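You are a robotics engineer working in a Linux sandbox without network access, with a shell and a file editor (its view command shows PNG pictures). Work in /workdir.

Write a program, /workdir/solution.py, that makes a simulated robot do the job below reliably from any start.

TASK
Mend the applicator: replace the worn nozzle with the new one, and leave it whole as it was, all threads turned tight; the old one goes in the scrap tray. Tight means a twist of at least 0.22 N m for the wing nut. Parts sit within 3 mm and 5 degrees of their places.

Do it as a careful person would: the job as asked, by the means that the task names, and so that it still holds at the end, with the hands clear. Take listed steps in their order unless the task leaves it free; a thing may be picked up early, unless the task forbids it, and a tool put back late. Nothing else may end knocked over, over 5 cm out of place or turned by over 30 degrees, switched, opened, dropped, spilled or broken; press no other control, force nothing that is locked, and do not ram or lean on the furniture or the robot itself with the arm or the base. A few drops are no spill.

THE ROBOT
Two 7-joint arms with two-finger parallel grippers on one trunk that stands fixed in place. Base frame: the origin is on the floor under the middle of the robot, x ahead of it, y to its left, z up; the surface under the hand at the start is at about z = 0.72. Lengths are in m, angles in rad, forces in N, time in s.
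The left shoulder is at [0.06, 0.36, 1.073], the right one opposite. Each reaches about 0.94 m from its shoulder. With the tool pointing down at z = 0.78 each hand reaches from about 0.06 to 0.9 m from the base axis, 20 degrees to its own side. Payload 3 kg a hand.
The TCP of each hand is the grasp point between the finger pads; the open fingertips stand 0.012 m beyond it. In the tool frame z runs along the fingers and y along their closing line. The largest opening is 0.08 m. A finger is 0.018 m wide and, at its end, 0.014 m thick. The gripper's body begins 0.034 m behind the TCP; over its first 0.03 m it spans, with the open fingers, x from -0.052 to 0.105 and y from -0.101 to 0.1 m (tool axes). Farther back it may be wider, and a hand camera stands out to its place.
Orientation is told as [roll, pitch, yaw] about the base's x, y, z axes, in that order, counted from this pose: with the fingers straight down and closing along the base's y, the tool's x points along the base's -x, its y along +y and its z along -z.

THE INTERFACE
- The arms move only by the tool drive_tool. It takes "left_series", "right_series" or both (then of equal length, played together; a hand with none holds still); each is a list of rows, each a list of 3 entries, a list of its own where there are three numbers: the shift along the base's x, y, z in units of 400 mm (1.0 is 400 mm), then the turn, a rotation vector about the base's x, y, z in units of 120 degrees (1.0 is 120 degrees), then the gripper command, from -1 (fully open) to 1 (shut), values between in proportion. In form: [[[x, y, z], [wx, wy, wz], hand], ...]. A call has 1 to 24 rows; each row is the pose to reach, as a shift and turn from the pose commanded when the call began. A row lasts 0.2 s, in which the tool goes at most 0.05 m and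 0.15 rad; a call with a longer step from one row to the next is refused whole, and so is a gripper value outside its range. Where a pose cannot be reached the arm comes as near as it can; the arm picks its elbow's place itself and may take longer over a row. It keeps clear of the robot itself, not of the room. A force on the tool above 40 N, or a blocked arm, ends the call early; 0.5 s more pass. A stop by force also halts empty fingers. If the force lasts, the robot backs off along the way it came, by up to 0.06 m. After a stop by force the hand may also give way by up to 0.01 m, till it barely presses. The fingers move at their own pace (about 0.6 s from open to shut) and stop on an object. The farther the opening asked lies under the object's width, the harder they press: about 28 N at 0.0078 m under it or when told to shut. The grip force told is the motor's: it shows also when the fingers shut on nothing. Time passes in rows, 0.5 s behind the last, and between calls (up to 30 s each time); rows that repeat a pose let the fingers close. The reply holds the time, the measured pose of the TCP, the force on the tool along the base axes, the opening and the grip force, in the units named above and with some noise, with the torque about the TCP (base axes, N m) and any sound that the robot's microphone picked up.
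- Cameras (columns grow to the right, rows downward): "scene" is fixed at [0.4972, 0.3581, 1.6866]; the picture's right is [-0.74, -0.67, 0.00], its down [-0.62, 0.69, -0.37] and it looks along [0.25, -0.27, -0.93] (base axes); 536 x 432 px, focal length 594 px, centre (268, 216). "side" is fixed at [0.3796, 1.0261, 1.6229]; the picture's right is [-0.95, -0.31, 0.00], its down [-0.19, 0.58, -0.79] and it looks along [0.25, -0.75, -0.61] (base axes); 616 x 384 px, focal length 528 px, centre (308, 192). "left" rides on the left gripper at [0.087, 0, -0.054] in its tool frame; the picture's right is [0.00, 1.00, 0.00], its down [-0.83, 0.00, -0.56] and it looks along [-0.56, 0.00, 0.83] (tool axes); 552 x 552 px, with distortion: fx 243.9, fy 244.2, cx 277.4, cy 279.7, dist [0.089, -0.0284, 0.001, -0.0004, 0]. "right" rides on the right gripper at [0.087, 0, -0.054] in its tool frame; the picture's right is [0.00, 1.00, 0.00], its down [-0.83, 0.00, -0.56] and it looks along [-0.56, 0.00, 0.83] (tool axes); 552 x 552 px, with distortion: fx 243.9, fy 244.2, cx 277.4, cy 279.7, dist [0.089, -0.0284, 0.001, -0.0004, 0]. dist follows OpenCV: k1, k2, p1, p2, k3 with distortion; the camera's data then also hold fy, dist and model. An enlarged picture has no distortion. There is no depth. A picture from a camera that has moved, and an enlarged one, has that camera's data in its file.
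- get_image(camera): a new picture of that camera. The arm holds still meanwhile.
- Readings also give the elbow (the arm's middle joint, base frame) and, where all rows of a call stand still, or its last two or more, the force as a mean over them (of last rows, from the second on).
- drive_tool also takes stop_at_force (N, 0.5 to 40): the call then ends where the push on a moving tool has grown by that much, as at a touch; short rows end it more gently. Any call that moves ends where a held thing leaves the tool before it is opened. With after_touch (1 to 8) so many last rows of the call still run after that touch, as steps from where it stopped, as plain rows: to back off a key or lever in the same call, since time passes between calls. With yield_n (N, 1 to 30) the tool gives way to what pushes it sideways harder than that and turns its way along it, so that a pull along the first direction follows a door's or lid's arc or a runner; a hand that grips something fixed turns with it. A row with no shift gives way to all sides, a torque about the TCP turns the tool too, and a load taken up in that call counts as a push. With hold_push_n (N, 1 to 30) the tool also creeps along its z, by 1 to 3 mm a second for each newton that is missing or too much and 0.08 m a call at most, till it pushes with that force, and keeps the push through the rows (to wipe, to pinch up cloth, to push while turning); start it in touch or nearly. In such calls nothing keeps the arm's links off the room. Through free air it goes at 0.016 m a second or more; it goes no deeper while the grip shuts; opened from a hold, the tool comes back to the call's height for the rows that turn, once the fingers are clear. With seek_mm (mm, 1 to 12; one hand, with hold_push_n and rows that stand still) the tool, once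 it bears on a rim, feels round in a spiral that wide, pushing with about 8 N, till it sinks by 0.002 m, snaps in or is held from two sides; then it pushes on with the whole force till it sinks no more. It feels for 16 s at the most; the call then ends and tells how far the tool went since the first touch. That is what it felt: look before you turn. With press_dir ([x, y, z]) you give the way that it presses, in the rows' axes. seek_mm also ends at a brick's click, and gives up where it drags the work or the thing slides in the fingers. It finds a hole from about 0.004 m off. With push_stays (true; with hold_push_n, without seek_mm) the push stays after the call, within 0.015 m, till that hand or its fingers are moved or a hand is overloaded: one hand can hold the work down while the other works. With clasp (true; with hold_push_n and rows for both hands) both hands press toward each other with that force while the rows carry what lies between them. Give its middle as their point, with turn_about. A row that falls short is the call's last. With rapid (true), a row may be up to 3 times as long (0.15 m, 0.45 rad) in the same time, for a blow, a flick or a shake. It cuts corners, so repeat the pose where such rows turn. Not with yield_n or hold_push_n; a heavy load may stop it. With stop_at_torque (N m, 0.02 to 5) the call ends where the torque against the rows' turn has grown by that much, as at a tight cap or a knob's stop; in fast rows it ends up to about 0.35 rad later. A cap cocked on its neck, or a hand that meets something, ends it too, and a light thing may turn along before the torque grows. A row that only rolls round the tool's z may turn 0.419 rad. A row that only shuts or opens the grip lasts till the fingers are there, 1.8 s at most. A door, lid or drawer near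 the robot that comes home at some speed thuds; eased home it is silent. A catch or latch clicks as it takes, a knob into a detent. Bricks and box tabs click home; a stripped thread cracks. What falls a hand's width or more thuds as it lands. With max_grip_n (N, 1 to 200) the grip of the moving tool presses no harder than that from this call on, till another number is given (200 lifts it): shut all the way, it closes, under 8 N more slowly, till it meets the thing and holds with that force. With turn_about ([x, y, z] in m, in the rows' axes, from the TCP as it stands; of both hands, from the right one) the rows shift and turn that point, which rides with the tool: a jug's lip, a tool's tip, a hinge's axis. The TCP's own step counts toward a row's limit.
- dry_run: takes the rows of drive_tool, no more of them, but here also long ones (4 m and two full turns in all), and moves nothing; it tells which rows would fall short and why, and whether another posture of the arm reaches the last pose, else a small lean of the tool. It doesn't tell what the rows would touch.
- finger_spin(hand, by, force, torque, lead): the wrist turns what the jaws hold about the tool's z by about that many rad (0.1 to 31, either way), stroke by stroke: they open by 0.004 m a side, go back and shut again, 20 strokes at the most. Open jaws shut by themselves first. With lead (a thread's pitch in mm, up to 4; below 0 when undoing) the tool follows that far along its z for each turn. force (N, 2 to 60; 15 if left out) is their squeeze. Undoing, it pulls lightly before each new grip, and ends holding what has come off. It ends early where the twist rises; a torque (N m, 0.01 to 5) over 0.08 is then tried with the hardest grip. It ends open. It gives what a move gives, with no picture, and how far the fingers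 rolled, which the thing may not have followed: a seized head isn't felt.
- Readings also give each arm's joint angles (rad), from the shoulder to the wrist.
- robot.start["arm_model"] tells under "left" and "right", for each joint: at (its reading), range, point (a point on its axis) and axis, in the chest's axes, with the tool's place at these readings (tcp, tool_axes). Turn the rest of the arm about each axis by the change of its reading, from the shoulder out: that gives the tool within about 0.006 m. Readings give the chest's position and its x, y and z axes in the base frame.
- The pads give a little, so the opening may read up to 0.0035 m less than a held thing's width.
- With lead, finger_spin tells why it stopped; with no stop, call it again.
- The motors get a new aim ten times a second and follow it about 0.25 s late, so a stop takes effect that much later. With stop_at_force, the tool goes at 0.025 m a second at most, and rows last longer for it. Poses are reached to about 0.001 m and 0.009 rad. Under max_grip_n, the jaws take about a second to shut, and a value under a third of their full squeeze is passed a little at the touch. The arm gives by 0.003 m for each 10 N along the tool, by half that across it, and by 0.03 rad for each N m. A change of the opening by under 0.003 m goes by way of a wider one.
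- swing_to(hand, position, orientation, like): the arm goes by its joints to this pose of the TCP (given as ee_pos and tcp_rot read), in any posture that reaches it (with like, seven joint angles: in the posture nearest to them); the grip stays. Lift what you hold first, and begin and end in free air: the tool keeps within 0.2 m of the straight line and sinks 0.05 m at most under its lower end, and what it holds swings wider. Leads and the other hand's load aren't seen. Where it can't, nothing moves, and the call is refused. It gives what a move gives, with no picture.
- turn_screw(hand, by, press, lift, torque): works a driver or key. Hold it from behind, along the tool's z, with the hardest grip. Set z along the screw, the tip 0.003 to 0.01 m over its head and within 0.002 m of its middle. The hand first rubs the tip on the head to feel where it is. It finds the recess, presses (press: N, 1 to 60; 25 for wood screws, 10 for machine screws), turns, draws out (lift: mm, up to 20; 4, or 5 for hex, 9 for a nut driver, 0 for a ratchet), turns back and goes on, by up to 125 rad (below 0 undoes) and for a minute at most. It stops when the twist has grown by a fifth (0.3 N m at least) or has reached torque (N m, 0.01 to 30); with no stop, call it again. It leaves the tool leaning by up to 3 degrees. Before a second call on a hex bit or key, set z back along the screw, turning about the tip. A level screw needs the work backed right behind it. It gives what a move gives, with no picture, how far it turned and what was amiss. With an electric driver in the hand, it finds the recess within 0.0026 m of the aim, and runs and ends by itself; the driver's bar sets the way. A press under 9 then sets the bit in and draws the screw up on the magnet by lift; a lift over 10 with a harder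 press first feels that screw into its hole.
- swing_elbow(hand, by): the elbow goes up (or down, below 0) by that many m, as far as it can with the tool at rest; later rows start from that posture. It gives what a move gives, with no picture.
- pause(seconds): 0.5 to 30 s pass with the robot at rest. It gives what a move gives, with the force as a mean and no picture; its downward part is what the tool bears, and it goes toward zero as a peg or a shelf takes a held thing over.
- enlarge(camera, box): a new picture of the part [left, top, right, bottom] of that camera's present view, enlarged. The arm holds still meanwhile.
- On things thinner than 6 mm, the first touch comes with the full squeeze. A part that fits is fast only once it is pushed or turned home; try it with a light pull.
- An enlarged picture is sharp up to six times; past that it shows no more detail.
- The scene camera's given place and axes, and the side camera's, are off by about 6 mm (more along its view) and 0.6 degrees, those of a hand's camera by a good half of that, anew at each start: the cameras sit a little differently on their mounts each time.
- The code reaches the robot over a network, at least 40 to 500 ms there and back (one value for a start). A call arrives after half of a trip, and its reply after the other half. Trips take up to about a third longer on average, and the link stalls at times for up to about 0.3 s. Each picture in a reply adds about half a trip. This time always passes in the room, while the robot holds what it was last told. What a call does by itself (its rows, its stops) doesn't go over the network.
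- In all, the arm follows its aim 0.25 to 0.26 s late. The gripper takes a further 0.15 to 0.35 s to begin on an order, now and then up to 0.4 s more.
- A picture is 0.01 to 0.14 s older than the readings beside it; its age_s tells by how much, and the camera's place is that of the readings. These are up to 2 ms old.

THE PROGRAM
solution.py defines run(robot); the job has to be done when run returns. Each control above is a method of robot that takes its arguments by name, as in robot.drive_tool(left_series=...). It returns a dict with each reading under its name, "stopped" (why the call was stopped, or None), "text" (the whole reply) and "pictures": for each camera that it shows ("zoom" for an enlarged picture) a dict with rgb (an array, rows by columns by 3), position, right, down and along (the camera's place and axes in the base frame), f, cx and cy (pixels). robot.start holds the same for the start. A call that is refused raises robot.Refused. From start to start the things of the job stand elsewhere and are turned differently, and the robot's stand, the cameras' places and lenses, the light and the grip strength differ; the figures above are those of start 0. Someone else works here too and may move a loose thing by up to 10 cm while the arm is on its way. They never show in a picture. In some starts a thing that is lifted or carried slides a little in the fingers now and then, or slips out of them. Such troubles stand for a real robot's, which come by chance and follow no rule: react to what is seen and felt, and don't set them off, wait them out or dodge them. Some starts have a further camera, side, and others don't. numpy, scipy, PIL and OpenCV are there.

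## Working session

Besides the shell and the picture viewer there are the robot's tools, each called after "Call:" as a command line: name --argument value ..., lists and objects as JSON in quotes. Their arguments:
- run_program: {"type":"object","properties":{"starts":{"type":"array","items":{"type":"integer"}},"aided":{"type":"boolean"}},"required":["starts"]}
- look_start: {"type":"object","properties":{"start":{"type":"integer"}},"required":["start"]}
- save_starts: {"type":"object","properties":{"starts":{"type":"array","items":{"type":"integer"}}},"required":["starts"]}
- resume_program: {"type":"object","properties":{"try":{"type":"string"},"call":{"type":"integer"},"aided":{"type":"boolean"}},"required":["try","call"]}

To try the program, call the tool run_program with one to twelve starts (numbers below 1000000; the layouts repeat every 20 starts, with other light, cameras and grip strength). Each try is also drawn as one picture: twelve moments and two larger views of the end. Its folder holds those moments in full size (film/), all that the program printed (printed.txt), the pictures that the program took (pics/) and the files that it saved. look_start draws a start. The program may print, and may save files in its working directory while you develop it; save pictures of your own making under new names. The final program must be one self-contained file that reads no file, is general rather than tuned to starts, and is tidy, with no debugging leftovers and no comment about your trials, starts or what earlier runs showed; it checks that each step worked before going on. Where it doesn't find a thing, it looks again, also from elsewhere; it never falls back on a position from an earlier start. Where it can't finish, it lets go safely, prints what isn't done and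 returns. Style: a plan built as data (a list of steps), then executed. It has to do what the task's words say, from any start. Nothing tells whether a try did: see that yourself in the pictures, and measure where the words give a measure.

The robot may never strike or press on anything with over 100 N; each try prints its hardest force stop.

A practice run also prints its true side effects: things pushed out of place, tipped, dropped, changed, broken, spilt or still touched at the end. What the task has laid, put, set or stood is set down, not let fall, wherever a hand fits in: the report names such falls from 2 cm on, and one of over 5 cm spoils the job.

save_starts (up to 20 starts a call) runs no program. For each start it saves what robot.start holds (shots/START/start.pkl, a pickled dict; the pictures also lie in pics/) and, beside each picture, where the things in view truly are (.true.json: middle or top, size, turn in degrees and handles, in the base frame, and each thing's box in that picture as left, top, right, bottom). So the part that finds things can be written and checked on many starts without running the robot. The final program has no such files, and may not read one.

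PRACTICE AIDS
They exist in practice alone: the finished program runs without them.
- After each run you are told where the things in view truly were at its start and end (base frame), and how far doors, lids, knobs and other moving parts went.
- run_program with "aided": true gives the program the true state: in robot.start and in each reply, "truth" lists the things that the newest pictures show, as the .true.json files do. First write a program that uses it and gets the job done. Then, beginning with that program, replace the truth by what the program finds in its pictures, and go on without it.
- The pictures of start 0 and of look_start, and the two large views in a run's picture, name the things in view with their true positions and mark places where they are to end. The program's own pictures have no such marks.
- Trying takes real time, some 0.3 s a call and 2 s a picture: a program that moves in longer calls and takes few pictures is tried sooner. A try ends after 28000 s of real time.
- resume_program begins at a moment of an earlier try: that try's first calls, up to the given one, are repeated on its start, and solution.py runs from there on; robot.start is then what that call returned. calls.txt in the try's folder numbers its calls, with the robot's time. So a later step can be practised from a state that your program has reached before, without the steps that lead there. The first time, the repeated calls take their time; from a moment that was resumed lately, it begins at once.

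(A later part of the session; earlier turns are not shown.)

View /workdir/m.png

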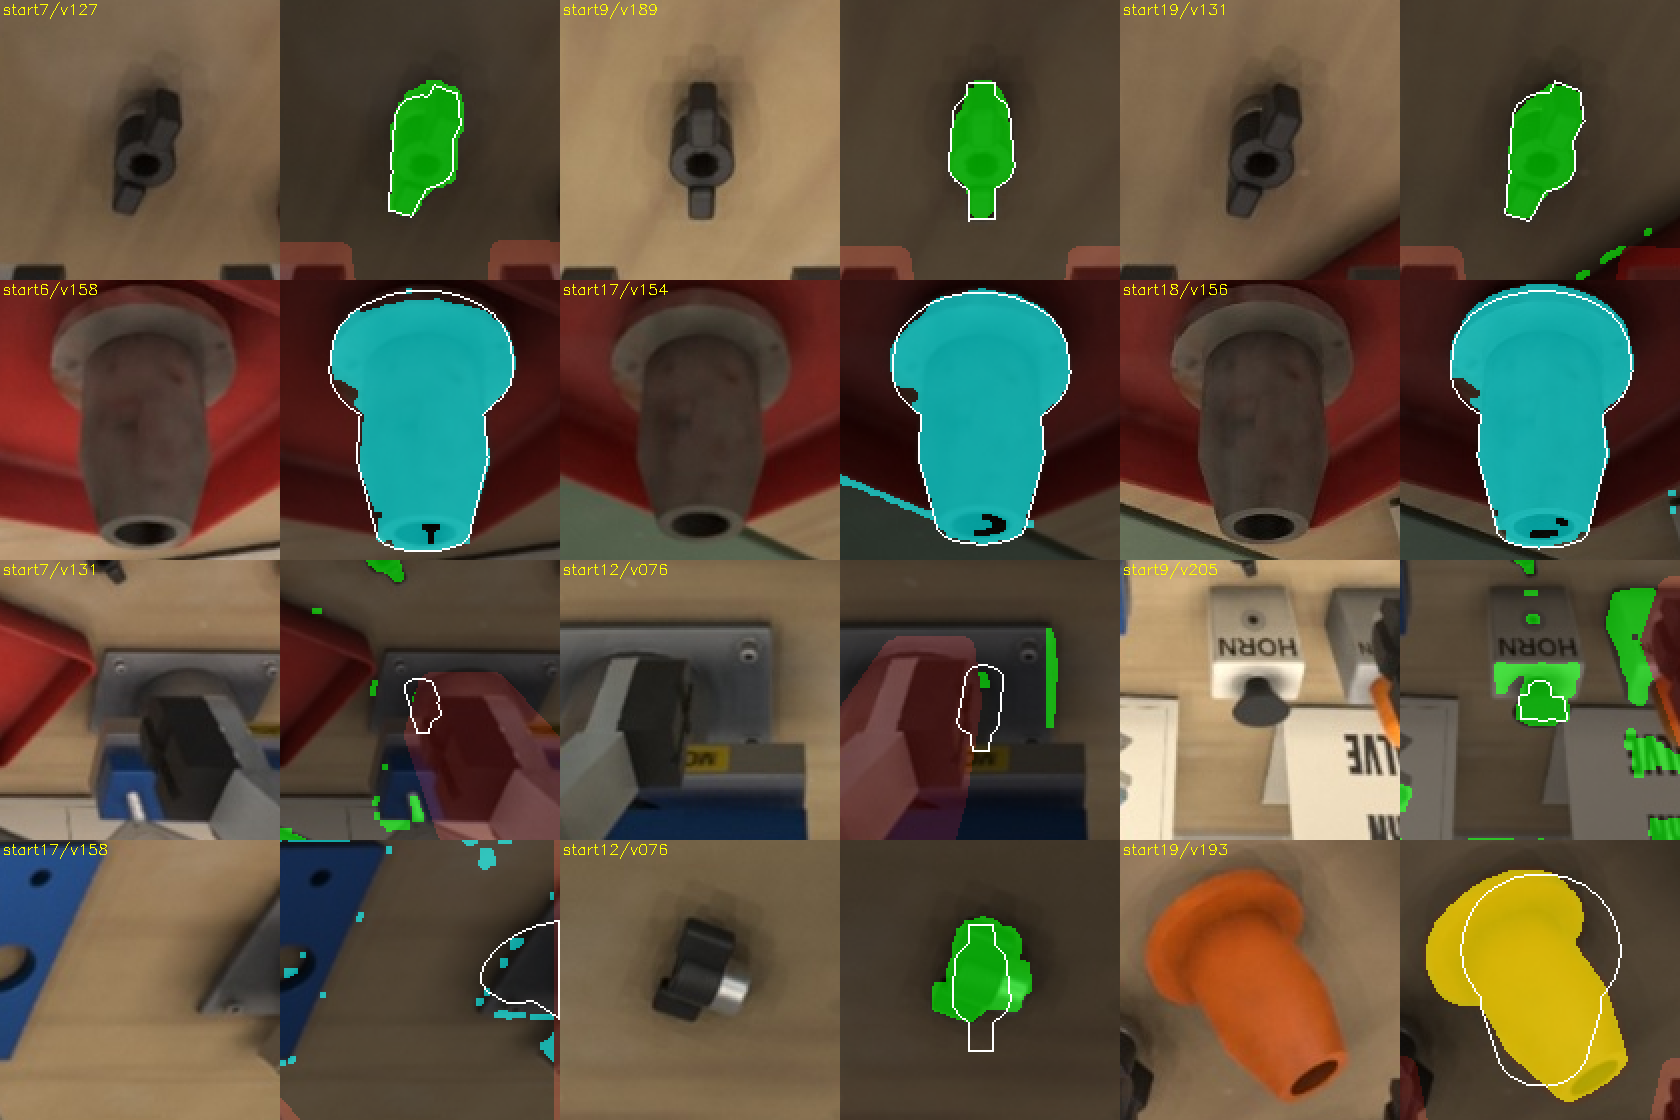

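```bash
cd /workdir && wc -l src/*.py && cat src/a_head.py src/b_vision.py
```

```text
  208 src/a_head.py
  305 src/b_vision.py
   84 src/c_bench.py
  132 src/d_arm.py
  281 src/e_job.py
  365 src/f_steps.py
   98 src/z_dev.py
 1473 total
"""Replace the worn nozzle of the mortar applicator and put the old one in the scrap tray.

The left hand does the work. Its camera is calibrated on the blue clamp plate; every part is
found by fitting its outline to the pictures, and every move is checked against a height map
of the bench. PLAN, at the end of the file, lists the steps.
"""
from dataclasses import dataclass, replace
from functools import cached_property
from typing import NamedTuple

import cv2
import numpy as np
from scipy import ndimage
from scipy.optimize import least_squares
from scipy.spatial import ConvexHull
from scipy.spatial.transform import Rotation

PI = np.pi
UP = np.array([0.0, 0.0, 1.0])
inv = np.linalg.inv


class Trouble(Exception):
    """A step could not be carried out."""


# ---------------------------------------------------------------- poses and shapes

def pose(at=(0, 0, 0), yaw=0.0, pitch=0.0, roll=0.0):
    """A 4x4 pose, turned about the base's x, y and z in that order."""
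    frame = np.eye(4)
    frame[:3, :3] = Rotation.from_euler('xyz', [roll, pitch, yaw]).as_matrix()
    frame[:3, 3] = at
    return frame


def nudge(change):
    """The pose for a shift (first three numbers) and a rotation vector (last three)."""
    frame = np.eye(4)
    frame[:3, :3] = cv2.Rodrigues(np.array(change[3:6], float))[0]
    frame[:3, 3] = change[:3]
    return frame


def shifted(frame, by):
    frame = frame.copy()
    frame[:3, 3] += by
    return frame


def carry(frame, points):
    return np.asarray(points) @ frame[:3, :3].T + frame[:3, 3]


def heading(frame):
    """The yaw of a frame, taken from its y axis (for the hand: the closing line)."""
    return float(np.arctan2(-frame[0, 1], frame[1, 1]))


def lean(frame):
    """The angle between a frame's z axis and the vertical."""
    return float(np.arccos(np.clip(frame[2, 2], -1, 1)))


def tilt_axis(frame):
    """The level line about which a frame is tipped; its x axis if it is upright or upside down."""
    axis = np.cross(UP, frame[:3, 2]) if 1e-6 < lean(frame) < 2.8 else frame[:3, 0] * [1, 1, 0]
    return axis / np.linalg.norm(axis)


def tilted(frame, tilt):
    """The orientation of a frame that is tipped on or back until it leans by tilt."""
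    return nudge([0, 0, 0, *tilt_axis(frame) * (tilt - lean(frame))]) @ shifted(frame, -frame[:3, 3])


def wrap(angle, period=2 * PI):
    return (angle + period / 2) % period - period / 2


def apart(a, b):
    """The level distance between two poses."""
    return float(np.linalg.norm(a[:2, 3] - b[:2, 3]))


def box(xs, ys, zs):
    return np.array([(x, y, z) for x in xs for y in ys for z in zs], float)


def turned(*profile, centre=(0.0, 0.0)):
    """The corners of a convex turned body given by (z, radius) pairs."""
    angles = np.linspace(0, 2 * PI, 28, endpoint=False)
    return np.array([(centre[0] + r * np.cos(a), centre[1] + r * np.sin(a), z)
                     for z, r in profile for a in angles])


def rounded_box(half_x, half_y, radius, zs):
    return np.vstack([turned(*[(z, radius) for z in zs], centre=(sx * (half_x - radius), sy * (half_y - radius)))
                      for sx in (-1, 1) for sy in (-1, 1)])


# ---------------------------------------------------------------- the parts

# A shape is a list of convex pieces. Its frame stands on the middle of its underside, with x
# along the plate's length or the nut's wings. The applicator's frame is that of the seated plate.
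PLATE = [box((-0.072, 0.072), (-0.026, 0.026), (0, 0.012))]
NOZZLE = [turned((0, 0.013), (0.0095, 0.013)),
          turned((0.0095, 0.025), (0.0155, 0.025)),
          turned((0.0155, 0.016), (0.042, 0.016), (0.061, 0.0104))]
NUT = [turned((0, 0.009), (0.0235, 0.009)),
       box((-0.0185, 0.0185), (-0.0037, 0.0037), (0.010, 0.0255))]
TRAY = [rounded_box(0.060, 0.065, 0.008, (0, 0.030))]
TRAY_WALLS = ([box((side * 0.057, side * 0.060), (-0.065, 0.065), (0, 0.030)) for side in (-1, 1)]
              + [box((-0.060, 0.060), (side * 0.062, side * 0.065), (0, 0.030)) for side in (-1, 1)])

BENCH_ABOUT = 0.72      # height of the bench, until it has been measured
PLATE_SEAT = 0.068      # the seated plate's underside above the bench
NOZZLE_SEAT = -0.015    # the following heights count from there
BODY_TOP = -0.006
NUT_SEAT = 0.012
STUD_TOP = 0.026
STUD_SPAN = 0.056       # from the middle to each stud
TRAY_FLOOR = 0.004      # above the bench
THREAD_LEAD = 0.00125 / (2 * PI)    # a nut's rise for each radian

BODY = [box((-0.072, 0.072), (-0.032, 0.032), (-0.018, BODY_TOP)),
        box((-0.055, 0.055), (-0.045, 0.045), (-PLATE_SEAT, -0.058)),
        turned((-PLATE_SEAT, 0.028), (-0.018, 0.028)),
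        box((-0.018, 0.018), (0, 0.068), (-0.056, -0.020))]
STUDS = [turned((BODY_TOP, 0.004), (STUD_TOP, 0.004), centre=(side * STUD_SPAN, 0)) for side in (-1, 1)]


@dataclass(frozen=True, eq=False)
class Kind:
    """How a kind of part looks, lies and is held."""
    shape: list
    colour: str
    rests: tuple = (0.0,)       # tilts about its x axis at which it can lie on the bench
    rights_from: float = 0.22   # the tilt from which it falls back on its foot
    period: float = PI          # the turn about its axis after which it looks the same
    grip_height: float = 0.0    # the TCP above its underside
    width: float = 0.0          # between the pads
    grip_pitches: tuple = (0.0,)
    slips: tuple = ()           # the ways of sliding between the pads that its picture tells
    creases: tuple = ()         # faces at whose rim the colour ends when the next face is in shade

    @cached_property
    def corners(self):
        return np.vstack(self.shape)

    @cached_property
    def points(self):
        """Its corners, and points all through it."""
        grid = box(*[np.linspace(low, high, 2 + int((high - low) / 0.004))
                     for low, high in zip(self.corners.min(0), self.corners.max(0))])
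        faces = [ConvexHull(piece).equations for piece in self.shape]
        inside = np.any([(grid @ face[:, :3].T + face[:, 3]).max(1) < 1e-6 for face in faces], axis=0)
        return np.vstack([self.corners, grid[inside]])

    @property
    def middle(self):
        return self.corners[:, 2].max() / 2 * UP

    @property
    def spins(self):
        """The turns about its axis that make no difference."""
        return np.arange(0, 2 * PI - 1e-6, self.period)

    def centre(self, frame):
        return carry(frame, self.middle)

    def bottom(self, frame):
        return carry(frame, self.corners)[:, 2].min()

    def resting(self, frame, xy, level):
        """The pose with this frame's orientation that touches a level, with its middle above xy."""
        return shifted(frame, np.append(xy - self.centre(frame)[:2], level - self.bottom(frame)))

    def nearest_rest(self, frame):
        return min(self.rests, key=lambda rest: abs(rest - lean(frame)))

    def like(self, frame, other):
        """Of the poses that look the same as this one, the nearest to the other."""
        spins = self.spins if self.period == PI else np.radians(np.arange(360))
        return max((frame @ pose(yaw=spin) for spin in spins), key=lambda spun: (spun[:3, :3] * other[:3, :3]).sum())


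@dataclass(eq=False)
class Part:
    name: str
    kind: Kind
    frame: np.ndarray = None    # where it is or, if it is lost, where it was last
    lost: bool = False


# Which of the shifts (0 to 2) and turns (3 to 5) a fit may change.
LEVEL, SHIFTS, FREE = (0, 1, 5), (0, 1, 2), (0, 1, 2, 3, 4, 5)
ALONG_PADS, IN_PADS, ON_AXIS = (0,), (0, 2, 4), (2, 5)

NOZZLE_PITCHES = tuple(np.radians(np.arange(-60, 61, 7.5)))
NOZZLE_CREASES = (turned((0.0155, 0.025)), turned((0.061, 0.0104)))
NOZZLE_RESTS = (0.0, 0.64, 1.876)
CLAMP_PLATE = Kind(PLATE, 'blue', rights_from=1.1, grip_height=0.014, width=0.052, slips=IN_PADS,
                   creases=(PLATE[0][1::2],))
WING_NUT = Kind(NUT, 'black', (0.0, PI / 2, PI), grip_height=0.019, width=0.017, slips=ON_AXIS)
WORN_NOZZLE = Kind(NOZZLE, 'grey', NOZZLE_RESTS, period=PI / 12, grip_height=0.034, width=0.0315,
                   grip_pitches=NOZZLE_PITCHES)
NEW_NOZZLE = replace(WORN_NOZZLE, colour='orange', slips=IN_PADS, creases=NOZZLE_CREASES)
SCRAP_TRAY = Kind(TRAY, 'red')


# ---------------------------------------------------------------- pictures

# The rules take a pixel's redness, blueness and lightness (logarithms, counted from the bench
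# top's), and whether the applicator's steel lies behind it.
COLOURS = {
    'wood': lambda red, blue, light, steel: (np.abs(red + 0.3 * blue) < 0.08) & between(blue, -0.22, 0.10)
    & (light > -0.7),
    'blue': lambda red, blue, light, steel: blue - red > 0.85,
    'orange': lambda red, blue, light, steel: (red > 0.28) & (blue < np.minimum(-0.12 + 0.25 * light, 0.4 - red).clip(-0.8, -0.12)),
    'red': lambda red, blue, light, steel: (red > 0.42) & (blue > np.minimum(-0.12 + 0.25 * light, 0.4 - red).clip(-0.8, -0.12)),
    'black': lambda red, blue, light, steel: between(blue, np.minimum(0.175 + 0.25 * light, 0.19), 0.35 - 0.35 * light.clip(max=0))
    & (red < 0.3) & (~steel | (light < -0.75)),
    'grey': lambda red, blue, light, steel: between(blue - 0.05 * light, 0.07, np.where(steel, 0.19, 0.35))
    & between(red, -0.22, 0.38) & (light < 0.2),
}


def between(values, low, high):
    return (values > low) & (values < high)


def bench_colour(picture):
    """The colour of the bench top, which fills much of this picture."""
    pixels = cv2.blur(picture['rgb'].astype(np.float32), (5, 5))[::4, ::4].reshape(-1, 3) + 1
    red, green, blue = np.log(pixels).T
    tan = pixels[between(red - green, 0.05, 0.35) & between(green - blue, 0.12, 0.5) & (green > np.percentile(green, 40))]
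    tints = np.log(tan[:, ::2] / tan[:, 1:2])
    return np.median(tan[np.linalg.norm(tints - np.median(tints, axis=0), axis=1) < 0.06], axis=0)


def finger_pieces(opening):
    """The two fingers in the hand's frame (origin at the TCP, z back toward the wrist)."""
    gap = opening / 2
    finger = np.vstack([box((-0.009, 0.009), (gap, gap + 0.014), (-0.012, 0.009)),
                        box((-0.011, 0.011), (gap + 0.004, gap + 0.026), (0.036,))])
    return [finger, finger * [1, -1, 1]]


def camera_frame(picture):
    """The pose that a picture gives for its camera."""
    axes = np.column_stack([picture[name] for name in ('right', 'down', 'along')])
    frame = pose(picture['position'])
    frame[:3, :3] = Rotation.from_matrix(axes).as_matrix()
    return frame


def widened(mask, pixels):
    return cv2.dilate(mask.astype(np.uint8), cv2.getStructuringElement(cv2.MORPH_ELLIPSE, (2 * pixels + 1,) * 2)) > 0


def borders(mask):
    return cv2.findContours(mask.astype(np.uint8), cv2.RETR_EXTERNAL, cv2.CHAIN_APPROX_NONE)[0]


def filled(mask):
    return cv2.drawContours(np.zeros(mask.shape, np.uint8), borders(mask), -1, 1, cv2.FILLED) > 0


class View:
    """One picture of the hand camera, and what can be measured in it."""

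    def __init__(self, picture, mount, correction, opening, wood):
        self.sharp = (picture['rgb'] * (120 / wood)).astype(np.float32)
        red, green, blue = np.moveaxis(np.log(cv2.GaussianBlur(self.sharp, (0, 0), 0.8) / 120 + 0.04), 2, 0)
        self.tones = red - green, blue - green, np.maximum(np.maximum(red, green), blue)
        self.size = red.shape
        self.steel = np.zeros(self.size, bool)
        self.focal = np.array([picture['f'], picture.get('fy', picture['f'])])
        self.centre = np.array([picture['cx'], picture['cy']]) - 0.5
        self.dist = np.array(picture.get('dist', np.zeros(5)), float)
        self.told = camera_frame(picture)
        self.hand, self.opening = self.told @ inv(mount), opening
        self.masks = {}
        self.correct(correction)

    def correct(self, correction):
        """Apply the camera's correction and mark the pixels that the hand itself hides."""
        self.camera = self.told @ correction
        self.blind = np.ones(self.size, bool)
        self.blind[3:-3, 3:-3] = False
        self.blind |= self.draw(finger_pieces(self.opening), self.hand, grow=4)
        self.blind[int(self.project(carry(self.hand, [(-0.010, 0, 0.033)]))[0, 1]):] = True

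    def project(self, points):
        local = (np.asarray(points) - self.camera[:3, 3]) @ self.camera[:3, :3]
        x, y = (local[:, :2] / np.maximum(local[:, 2:], 1e-3)).T
        k1, k2, p1, p2, k3 = self.dist
        r2 = np.minimum(x * x + y * y, 2.8)
        radial = 1 + r2 * (k1 + r2 * (k2 + r2 * k3))
        bent = np.column_stack([x * radial + 2 * p1 * x * y + p2 * (r2 + 2 * x * x),
                                y * radial + p1 * (r2 + 2 * y * y) + 2 * p2 * x * y])
        return np.clip(bent * self.focal + self.centre, -5000, 5000)

    def straighten(self, pixels):
        """Pixels as points on the ideal image plane at distance 1."""
        matrix = np.array([[self.focal[0], 0, self.centre[0]], [0, self.focal[1], self.centre[1]], [0, 0, 1]])
        return cv2.undistortPoints(np.array(pixels, float).reshape(-1, 1, 2), matrix, self.dist).reshape(-1, 2)

    def draw(self, shape, frame, grow=0):
        """The pixels that a shape covers, with a rim of so many more."""
        canvas = np.zeros(self.size, np.uint8)
        for piece in shape:
            hull = cv2.convexHull(np.round(self.project(carry(frame, piece)) * 16).astype(np.int32))
            cv2.fillConvexPoly(canvas, hull, 1, shift=4)
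            if grow:
                cv2.polylines(canvas, [hull], True, 1, thickness=2 * grow, shift=4)
        return canvas > 0

    def at(self, mask, points):
        """A mask's values where these points show; zero outside the picture."""
        cols, rows = np.round(self.project(points)).astype(int).T
        inside = between(rows, -1, self.size[0]) & between(cols, -1, self.size[1])
        return mask[rows * inside, cols * inside] * inside

    def cover(self, solids, kind, frame):
        """The pixels where these (shape, frame) pairs may hide a part."""
        pieces = [carry(where, piece) for shape, where in solids for piece in shape]
        eye, farthest = self.camera[:3, 3], kind.centre(frame)
        return self.draw([piece for piece in pieces if piece[:, 2].max() > kind.bottom(frame) + 0.003
                          and np.min((piece - farthest) @ (farthest - eye)) < 0], np.eye(4), grow=1)

    def mask(self, colour):
        """The pixels of a colour, without specks."""
        if colour not in self.masks:
            found = COLOURS[colour](*self.tones, self.steel).astype(np.uint8)
            found = cv2.morphologyEx(found, cv2.MORPH_CLOSE, np.ones((3, 3)))
            self.masks[colour] = cv2.morphologyEx(found, cv2.MORPH_OPEN, np.ones((3, 3))) > 0
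        return self.masks[colour] & ~self.blind

    def edge(self, kind, frame, reach, most=240):
        """Straightened points on the border of a part's colour near its outline, finer than a pixel."""
        near = self.draw(kind.shape, frame, grow=reach)
        contours = [c[:, 0] for c in borders(self.mask(kind.colour) & near) if len(c) >= 12]
        if not contours:
            return np.zeros((0, 2))
        points = np.vstack(contours)
        along = np.vstack([np.roll(c, -3, axis=0) - np.roll(c, 3, axis=0) for c in contours])
        keep = np.flatnonzero(~widened(self.blind | ~near, 2)[points[:, 1], points[:, 0]] & along.any(1))
        if len(keep) < 8:
            return np.zeros((0, 2))
        keep = keep[::1 + len(keep) // most]
        outward = along[keep, ::-1] * [-1, 1] / np.linalg.norm(along[keep], axis=1, keepdims=True)
        points = points[keep] + 0.5 * outward
        steps = np.linspace(-2.5, 2.5, 11)
        for _ in range(2):
            across = (points[:, None] + steps[:, None] * outward[:, None]).astype(np.float32)
            profile = cv2.remap(self.sharp, across[..., 0], across[..., 1], cv2.INTER_LINEAR)
            contrast = profile[:, :1] - profile[:, -1:]
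            share = ((profile - profile[:, -1:]) * contrast).sum(2) / ((contrast ** 2).sum(2) + 1)
            width = (share[:, 1:] + share[:, :-1]).sum(1) / 2 * (steps[1] - steps[0])
            points += np.clip(steps[0] + width, -1.2, 1.2)[:, None] * outward
        return self.straighten(points)

    def gaps(self, edge, kind, frame, camera=None):
        """How far, in pixels, straightened edge points lie from a part's outline or nearest crease."""
        camera = self.camera if camera is None else camera

        def outside(piece):
            local = (carry(frame, piece) - camera[:3, 3]) @ camera[:3, :3]
            flat = local[:, :2] / np.maximum(local[:, 2:], 5e-3)
            hull = flat[cv2.convexHull(flat.astype(np.float32), returnPoints=False)[:, 0]]
            sides = np.roll(hull, -1, axis=0) - hull
            normals = sides[:, ::-1] * [1, -1] / (np.linalg.norm(sides, axis=1, keepdims=True) + 1e-12)
            return (edge @ normals.T - (hull * normals).sum(1)).max(1)

        gaps = np.min([outside(piece) for piece in kind.shape], axis=0)
        for other in map(outside, kind.creases):
            gaps = np.where(np.abs(other) < np.abs(gaps), other, gaps)
        return gaps * self.focal[0]


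# ---------------------------------------------------------------- finding parts

TYPICAL_CHANGE = np.array([0.001] * 3 + [0.03] * 3)


def fit(kind, frame, views, axes=LEVEL, yaw=0.0):
    """Move a pose along the given axes (level ones, turned by yaw) until its outline fits the views."""
    axes = list(axes)
    for reach, tolerance in ((16, 4.0), (7, 0.8)):
        edges = [view.edge(kind, frame, reach) for view in views]
        about = pose(kind.centre(frame), yaw)
        local = inv(about) @ frame

        def moved(steps):
            change = np.zeros(6)
            change[axes] = steps * TYPICAL_CHANGE[axes]
            return about @ nudge(change) @ local

        def misfit(steps):
            return np.concatenate([view.gaps(edge, kind, moved(steps)) for view, edge in zip(views, edges)]
                                  + [0.3 * steps])

        frame = moved(least_squares(misfit, np.zeros(len(axes)), loss='cauchy', f_scale=tolerance, max_nfev=15).x)
    return frame


def roughness(kind, frame, views):
    """How far, in pixels, the colour's border lies from a pose's outline; strays count little."""
    gaps = np.concatenate([view.gaps(view.edge(kind, frame, 16), kind, frame) for view in views])
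    return float(np.minimum(np.abs(gaps), 3.0).mean()) if len(gaps) > 20 else 3.0


def agreement(kind, frame, views, solids=()):
    """The overlap (0 to 1) of a pose's outline with the part's colour; less if little of it is in sight."""
    both = either = in_sight = 0
    for view in views:
        share = view.at(~view.blind, carry(frame, kind.points[::5])).mean()
        if share < 0.2:
            continue
        drawn = view.draw(kind.shape, frame) & ~view.blind
        near = view.draw(kind.shape, frame, grow=3 + int(0.2 * np.sqrt(drawn.sum())))
        seen = filled(view.mask(kind.colour) & near) & ~view.blind
        unhidden = drawn & (seen | ~view.cover(solids, kind, frame))
        both += np.count_nonzero(drawn & seen)
        either += np.count_nonzero(unhidden | seen)
        in_sight += share * unhidden.sum() / max(drawn.sum(), 1)
    return both / max(either, 100) * min(in_sight / min(0.45 * len(views), 1.3), 1)


def seen_in_hand(kind, frame, view, axes):
    """A gripped part's pose: the expected one, unless the picture plainly shows it elsewhere."""
    starts = [shifted(frame, view.hand[:3, 0] * off) for off in ((-0.004, 0.0, 0.004) if 0 in axes else (0.0,))]
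    best = min((fit(kind, start, [view], axes, heading(view.hand)) for start in starts),
               key=lambda other: roughness(kind, other, [view]))
    plainly = roughness(kind, best, [view]) < 0.75 * roughness(kind, frame, [view]) - 0.1
    near = np.linalg.norm(kind.centre(best) - kind.centre(frame)) < 0.02
    return best if plainly and near else frame


SPACE = np.stack(np.mgrid[0.46:0.98:0.006, -0.40:0.56:0.006, 0.004:0.15:0.006], axis=-1) + BENCH_ABOUT * UP


def clumps(kind, views, solids, empty):
    """The middles of the likeliest places, in the empty part of SPACE, where the views show a part's colour."""
    points, votes = SPACE[empty], np.zeros(empty.shape)
    for view in views:
        shown = widened(filled(view.mask(kind.colour)), 1)
        unknown = np.any([view.blind] + [view.draw(shape, frame) for shape, frame in solids], axis=0)
        votes[empty] += view.at(np.where(shown, 1, np.where(unknown, 0, -2)), points)
    votes = np.clip(votes - 1, 0, 3)
    radius = np.linalg.norm(kind.corners - kind.middle, axis=1).max()
    for _ in range(4):
        density = ndimage.gaussian_filter(votes, radius / 0.018, mode='constant')
        if density.max() < 0.01:
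            return
        centre = SPACE.reshape(-1, 3)[density.argmax()]
        for _ in range(3):
            ball = np.linalg.norm(SPACE - centre, axis=3) < 1.2 * radius
            centre = np.average(SPACE[ball], axis=0, weights=votes[ball] + 1e-6)
        votes[ball] = 0
        yield centre


def guesses(kind, views, centre, rests):
    """For each way of lying, a few poses at this centre that start from the one most filled with colour."""
    def filling(frame):
        return sum(view.at(view.mask(kind.colour), carry(frame, kind.points[::3])).mean() for view in views)

    for rest in rests:
        yaws = np.arange(0, 2 * PI if 0 < rest < PI else kind.period, PI / 8)
        frames = [pose(centre, yaw, roll=rest) @ pose(-kind.middle) for yaw in yaws]
        yield from frames[np.argmax([filling(frame) for frame in frames]) % 4::4]


def settled(kind, frame, levels):
    """The pose nearest to this one in which a part rests on one of the levels."""
    level = min(levels, key=lambda level: abs(level - kind.bottom(frame)))
    return kind.resting(tilted(frame, kind.nearest_rest(frame)), kind.centre(frame)[:2], level)


def locate(kind, views, solids, levels, centres, fallen):
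    """(agreement, pose) pairs for a part near one of the centres, best first. A fallen part may lie anyhow."""
    def scored(frames):
        return sorted(((agreement(kind, frame, views, solids), frame) for frame in frames), key=lambda pair: -pair[0])

    frames = [frame for centre in centres for frame in guesses(kind, views, centre, kind.rests if fallen else (0.0,))]
    if not fallen:
        return scored(fit(kind, frame, views) for _, frame in scored(settled(kind, frame, levels) for frame in frames)[:3])
    loose = scored(fit(kind, frame, views, FREE) for _, frame in scored(frames)[:12])
    loose = scored(fit(kind, fit(kind, frame, views, FREE), views, FREE) for _, frame in loose[:5])
    at_rest = scored(fit(kind, settled(kind, frame, levels), views) for _, frame in loose)
    return sorted(at_rest + [(score - 0.03, frame) for score, frame in loose], key=lambda pair: -pair[0])


def calibrate(views, plate):
    """The plate's pose at its known height, and the camera's correction, from views all round it."""
    edges = [view.edge(CLAMP_PLATE, plate, 14, most=400) for view in views]
    scale = np.array([0.001, 0.001, 0.01] + [0.001] * 3 + [0.004] * 3)

    def poses(steps):
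        x, y, yaw, *correction = steps * scale
        return plate @ pose((x, y, 0), yaw), nudge(correction)

    def misfit(steps):
        frame, correction = poses(steps)
        return np.concatenate([view.gaps(edge, CLAMP_PLATE, frame, view.told @ correction)
                               for view, edge in zip(views, edges)] + [0.3 * steps[3:]])

    steps = np.zeros(9)
    for tolerance in (4.0, 1.0, 0.4):
        steps = least_squares(misfit, steps, loss='cauchy', f_scale=tolerance, max_nfev=30).x
    return poses(steps)
```

```bash
cd /workdir && cat src/c_bench.py src/d_arm.py
```

```text
# ---------------------------------------------------------------- the height map

def surface_points(xs, ys, z, spacing=0.008):
    """Points spread over a level rectangle."""
    return box(*[np.linspace(low, high, 2 + int((high - low) / spacing)) for low, high in (xs, ys)], (z,))


HAND_BODY = np.vstack([surface_points((-0.032, 0.032), (-0.102, 0.102), 0.034),
                       surface_points((-0.064, 0.040), (-0.025, 0.025), 0.038),
                       surface_points((-0.080, 0.052), (-0.025, 0.025), 0.044),
                       surface_points((-0.096, -0.080), (-0.025, 0.025), 0.049),
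                       surface_points((-0.108, 0.055), (-0.030, 0.030), 0.064, 0.02),
                       turned((0.10, 0.06), (0.15, 0.06), (0.20, 0.07))])


def hand_points(opening):
    """Points on the hand's underside, in its own frame."""
    gap = opening / 2
    finger = np.vstack([surface_points((-0.009, 0.009), (gap, gap + 0.014), -0.012),
                        surface_points((-0.010, 0.010), (gap, gap + 0.020), 0.009),
                        surface_points((-0.011, 0.011), (gap, gap + 0.026), 0.022)])
    return np.vstack([HAND_BODY, finger, finger * [1, -1, 1]])


def wood_mask(view):
    """The pixels that surely show the bench top."""
    other = cv2.medianBlur((~COLOURS['wood'](*view.tones, view.steel)).astype(np.uint8), 3) | view.blind
    return widened(~widened(other, 5), 4)


class Bench:
    """Where the bench is bare, and how tall the things on it are at most."""
    CELL = 0.005
    CORNER = np.array([0.35, -0.50])
    CELLS = (150, 260)
    WALL, SLOPE = 0.04, 1.8     # above a wall of this height, unknown things rise at this slope at most

    def __init__(self, views, level, solids):
        """Carve away the space through which the bench top shows; leave out the known solids."""
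        self.level = level
        self.spots = self.CORNER + self.CELL * np.moveaxis(np.indices(self.CELLS), 0, 2)
        wood = [wood_mask(view) for view in views]
        tall, footing = np.zeros(self.CELLS), None
        for height in np.arange(0.002, 0.2, 0.008):
            asked = (tall > height - 0.004) | (height < self.WALL)
            points = np.column_stack([self.spots[asked], np.full(asked.sum(), level + height)])
            asked[asked] = ~np.any([view.at(mask, points) for view, mask in zip(views, wood)], axis=0)
            tall[asked] = height + 0.008
            footing = asked if footing is None else footing
        pieces, _ = ndimage.label(ndimage.binary_opening(~footing, iterations=2))
        top = pieces == 1 + np.argmax(np.bincount(pieces.ravel())[1:])
        specks, _ = ndimage.label(footing)
        footing &= np.bincount(specks.ravel())[specks] > 8
        known = widened(self.painted(np.zeros(self.CELLS), solids) > 0, 3)
        inward = self.CELL * ndimage.distance_transform_edt(ndimage.binary_closing(footing & ~known, iterations=2))
        tall = np.where(known | ~widened(footing, 4), 0, np.minimum(tall, self.WALL + self.SLOPE * inward))
        self.off = ~np.maximum.accumulate(top, axis=0)
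        self.ground = level + np.where(self.off, 0.02, tall)

    def painted(self, heights, solids):
        """A height map with these (shape, frame) pairs standing on it."""
        for shape, frame in solids:
            for piece in shape:
                points = carry(frame, piece)
                cells = np.round((points[:, 1::-1] - self.CORNER[::-1]) / self.CELL * 16).astype(np.int32)
                cover = cv2.fillConvexPoly(np.zeros(self.CELLS, np.uint8), cv2.convexHull(cells), 1, shift=4)
                heights = np.where(cover, np.maximum(heights, points[:, 2].max()), heights)
        return heights

    def padded(self, solids, pad):
        """The heights with the solids, and everything wider by pad."""
        size = 2 * round(pad / self.CELL) + 1
        return cv2.dilate(self.painted(self.ground, solids), cv2.getStructuringElement(cv2.MORPH_ELLIPSE, (size, size)))

    def lookup(self, grid, points):
        cells = np.clip(np.round((points[..., :2] - self.CORNER) / self.CELL).astype(int), 0, np.array(self.CELLS) - 1)
        return grid[cells[..., 0], cells[..., 1]]

    def room(self, heights, frames, points):
        """For each frame, the least height of its points above the map."""
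        placed = points @ frames[:, :3, :3].transpose(0, 2, 1) + frames[:, None, :3, 3]
        return (placed[..., 2] - self.lookup(heights, placed)).min(1)


# ---------------------------------------------------------------- an arm

class Aim(NamedTuple):
    """A pose of the hand with its opening. The yaw is not wrapped: the wrist cannot go right round."""
    x: float
    y: float
    z: float
    yaw: float = 0.0
    pitch: float = 0.0
    roll: float = 0.0
    opening: float = 0.08

    @property
    def frame(self):
        return pose(self[:3], self.yaw, self.pitch, self.roll)

    def but(self, **changes):
        return self._replace(**changes)

    def raised(self, by):
        return self._replace(z=self.z + by)


class Arm:
    """Moves one hand to absolute aims and keeps track of the pose last commanded."""
    ROWS = 24
    GIVE = np.array([0.00015, 0.00015, 0.0003])     # m for each N
    WRIST_MIDDLE, WRIST_PLAY = -0.785, 2.5          # the hand's yaw, counted from the arm's bearing
    REACH = 0.719                                   # from the shoulder to the wrist

    def __init__(self, robot, side):
        self.robot, self.side = robot, side
        start = robot.start
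        self.shoulder = np.add(start['chest position'], start['arm_model'][side]['point'][1])
        self.aim = Aim(0, 0, 0)
        self.read(start)
        self.aim = self.at

    def read(self, reply):
        def reading(name):
            return reply[f'{self.side}_{name}']
        roll, pitch, yaw = reading('tcp_rot')
        yaw = self.aim.yaw + wrap(yaw - self.aim.yaw)
        self.at = Aim(*reading('ee_pos'), yaw, pitch, roll, reading('grip_width'))
        self.force = np.array(reading('wrist_force'))
        self.twist = reading('wrist_torque')[2]
        self.stopped = reply['stopped']

    def bearing(self, at):
        """The direction of a place from the shoulder."""
        return np.arctan2(at[..., 1] - self.shoulder[1], at[..., 0] - self.shoulder[0])

    def aim_for(self, frame, opening):
        roll, pitch, yaw = Rotation.from_matrix(frame[:3, :3]).as_euler('xyz')
        middle = self.bearing(frame[:3, 3]) + self.WRIST_MIDDLE
        return Aim(*frame[:3, 3], middle + wrap(yaw - middle), pitch, roll, opening)

    def spare_reach(self, frames):
        """How much nearer than its full stretch the arm holds each of these hand poses."""
        axes = frames[:, :3, 2]
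        back = self.shoulder - frames[:, :3, 3] - 0.207 * axes
        along = (back * axes).sum(1)
        return self.REACH - np.hypot(along, np.linalg.norm(back - along[:, None] * axes, axis=1) - 0.088)

    def within_reach(self, aim):
        """The aim, drawn toward the shoulder if the arm would have to stretch for it."""
        short = max(0.014 - self.spare_reach(aim.frame[None])[0], 0)
        bearing = self.bearing(np.array(aim[:3]))
        return aim.but(x=aim.x - short * np.cos(bearing), y=aim.y - short * np.sin(bearing))

    def strain(self, frames):
        """How awkward these hand poses are for the arm; from about 10 on they are out of its range."""
        spare = self.spare_reach(frames)
        yaw = np.arctan2(-frames[:, 0, 1], frames[:, 1, 1]) - self.bearing(frames[:, :3, 3])
        return (np.interp(spare, [-0.1, 0.004, 0.010, 0.030], [100, 10, 0.5, 0])
                + 20 * (np.abs(wrap(yaw - self.WRIST_MIDDLE)) > self.WRIST_PLAY) + 0.05 * np.abs(wrap(yaw))
                + np.interp(np.arccos(np.clip(frames[:, 2, 2], -1, 1)), [0, 1.0, 1.2, PI], [0, 1, 20, 100])
                + 20 * np.abs(frames[:, 2, 1]))

    def move(self, *aims, step=0.04, turn=0.14, hold=0, **guards):
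        """Go straight from aim to aim. Returns whether one of the given guards ended the move."""
        path = [np.array(self.aim)]
        for aim in aims:
            start, change = path[-1], np.array(aim) - path[-1]
            count = max(np.linalg.norm(change[:3]) / step, np.abs(change[3:6]).sum() / turn, 1)
            path += [start + change * share for share in np.linspace(0, 1, int(np.ceil(count)) + 1)[1:]]
        path = path[1:] + [path[-1]] * hold
        for rows in np.array_split(np.array(path), np.ceil(len(path) / self.ROWS)):
            self.drive([Aim(*row) for row in rows], guards)
            if self.stopped and not guards:
                raise Trouble(f'a move was stopped ({self.stopped})')
            if self.stopped:
                return True
        return False

    def drive(self, aims, guards):
        """One call of drive_tool."""
        origin, spin, rows = self.aim, np.zeros(3), []
        for aim in aims:
            turn = Rotation.from_matrix(aim.frame[:3, :3] @ origin.frame[:3, :3].T).as_rotvec()
            other_way = turn * (1 - 2 * PI / max(np.linalg.norm(turn), 1e-9))
            spin = min(turn, other_way, key=lambda way: np.linalg.norm(way - spin))
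            rows.append([(np.subtract(aim[:3], origin[:3]) / 0.4).tolist(), (spin / np.radians(120)).tolist(),
                         float(np.clip(1 - aim.opening / 0.04, -1, 1))])
        self.aim = aims[-1]
        try:
            self.read(self.robot.drive_tool(**{f'{self.side}_series': rows}, **guards))
        except self.robot.Refused as reason:
            self.aim = origin
            raise Trouble(f'a move was refused ({reason})')
        aim, felt = np.array(self.aim), np.array(self.at.but(opening=self.aim.opening))
        felt[:3] -= self.GIVE * self.force
        if 'seek_mm' in guards:
            aim[:3] = felt[:3]
        elif self.stopped and 'the measured one' in self.stopped:
            aim = np.array(self.at.but(opening=self.aim.opening))
        elif self.stopped:
            aim = np.where(np.abs(aim - felt) > 0.0015, felt, aim)
        elif np.linalg.norm(felt[:3] - aim[:3]) > 0.006:
            aim, self.stopped = felt, 'the hand fell short of its aim'
        elif np.linalg.norm(self.force) < 3 and abs(self.twist) < 0.15:
            aim += 0.25 * (felt - aim)
        self.aim = Aim(*aim)

    def set_opening(self, opening):
        self.move(self.aim.but(opening=opening))

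    def lower(self, z, step=0.002):
        """Go down to z, or till something is touched. Returns whether it was."""
        return self.move(self.aim.but(z=z), step=step, stop_at_force=4)
```

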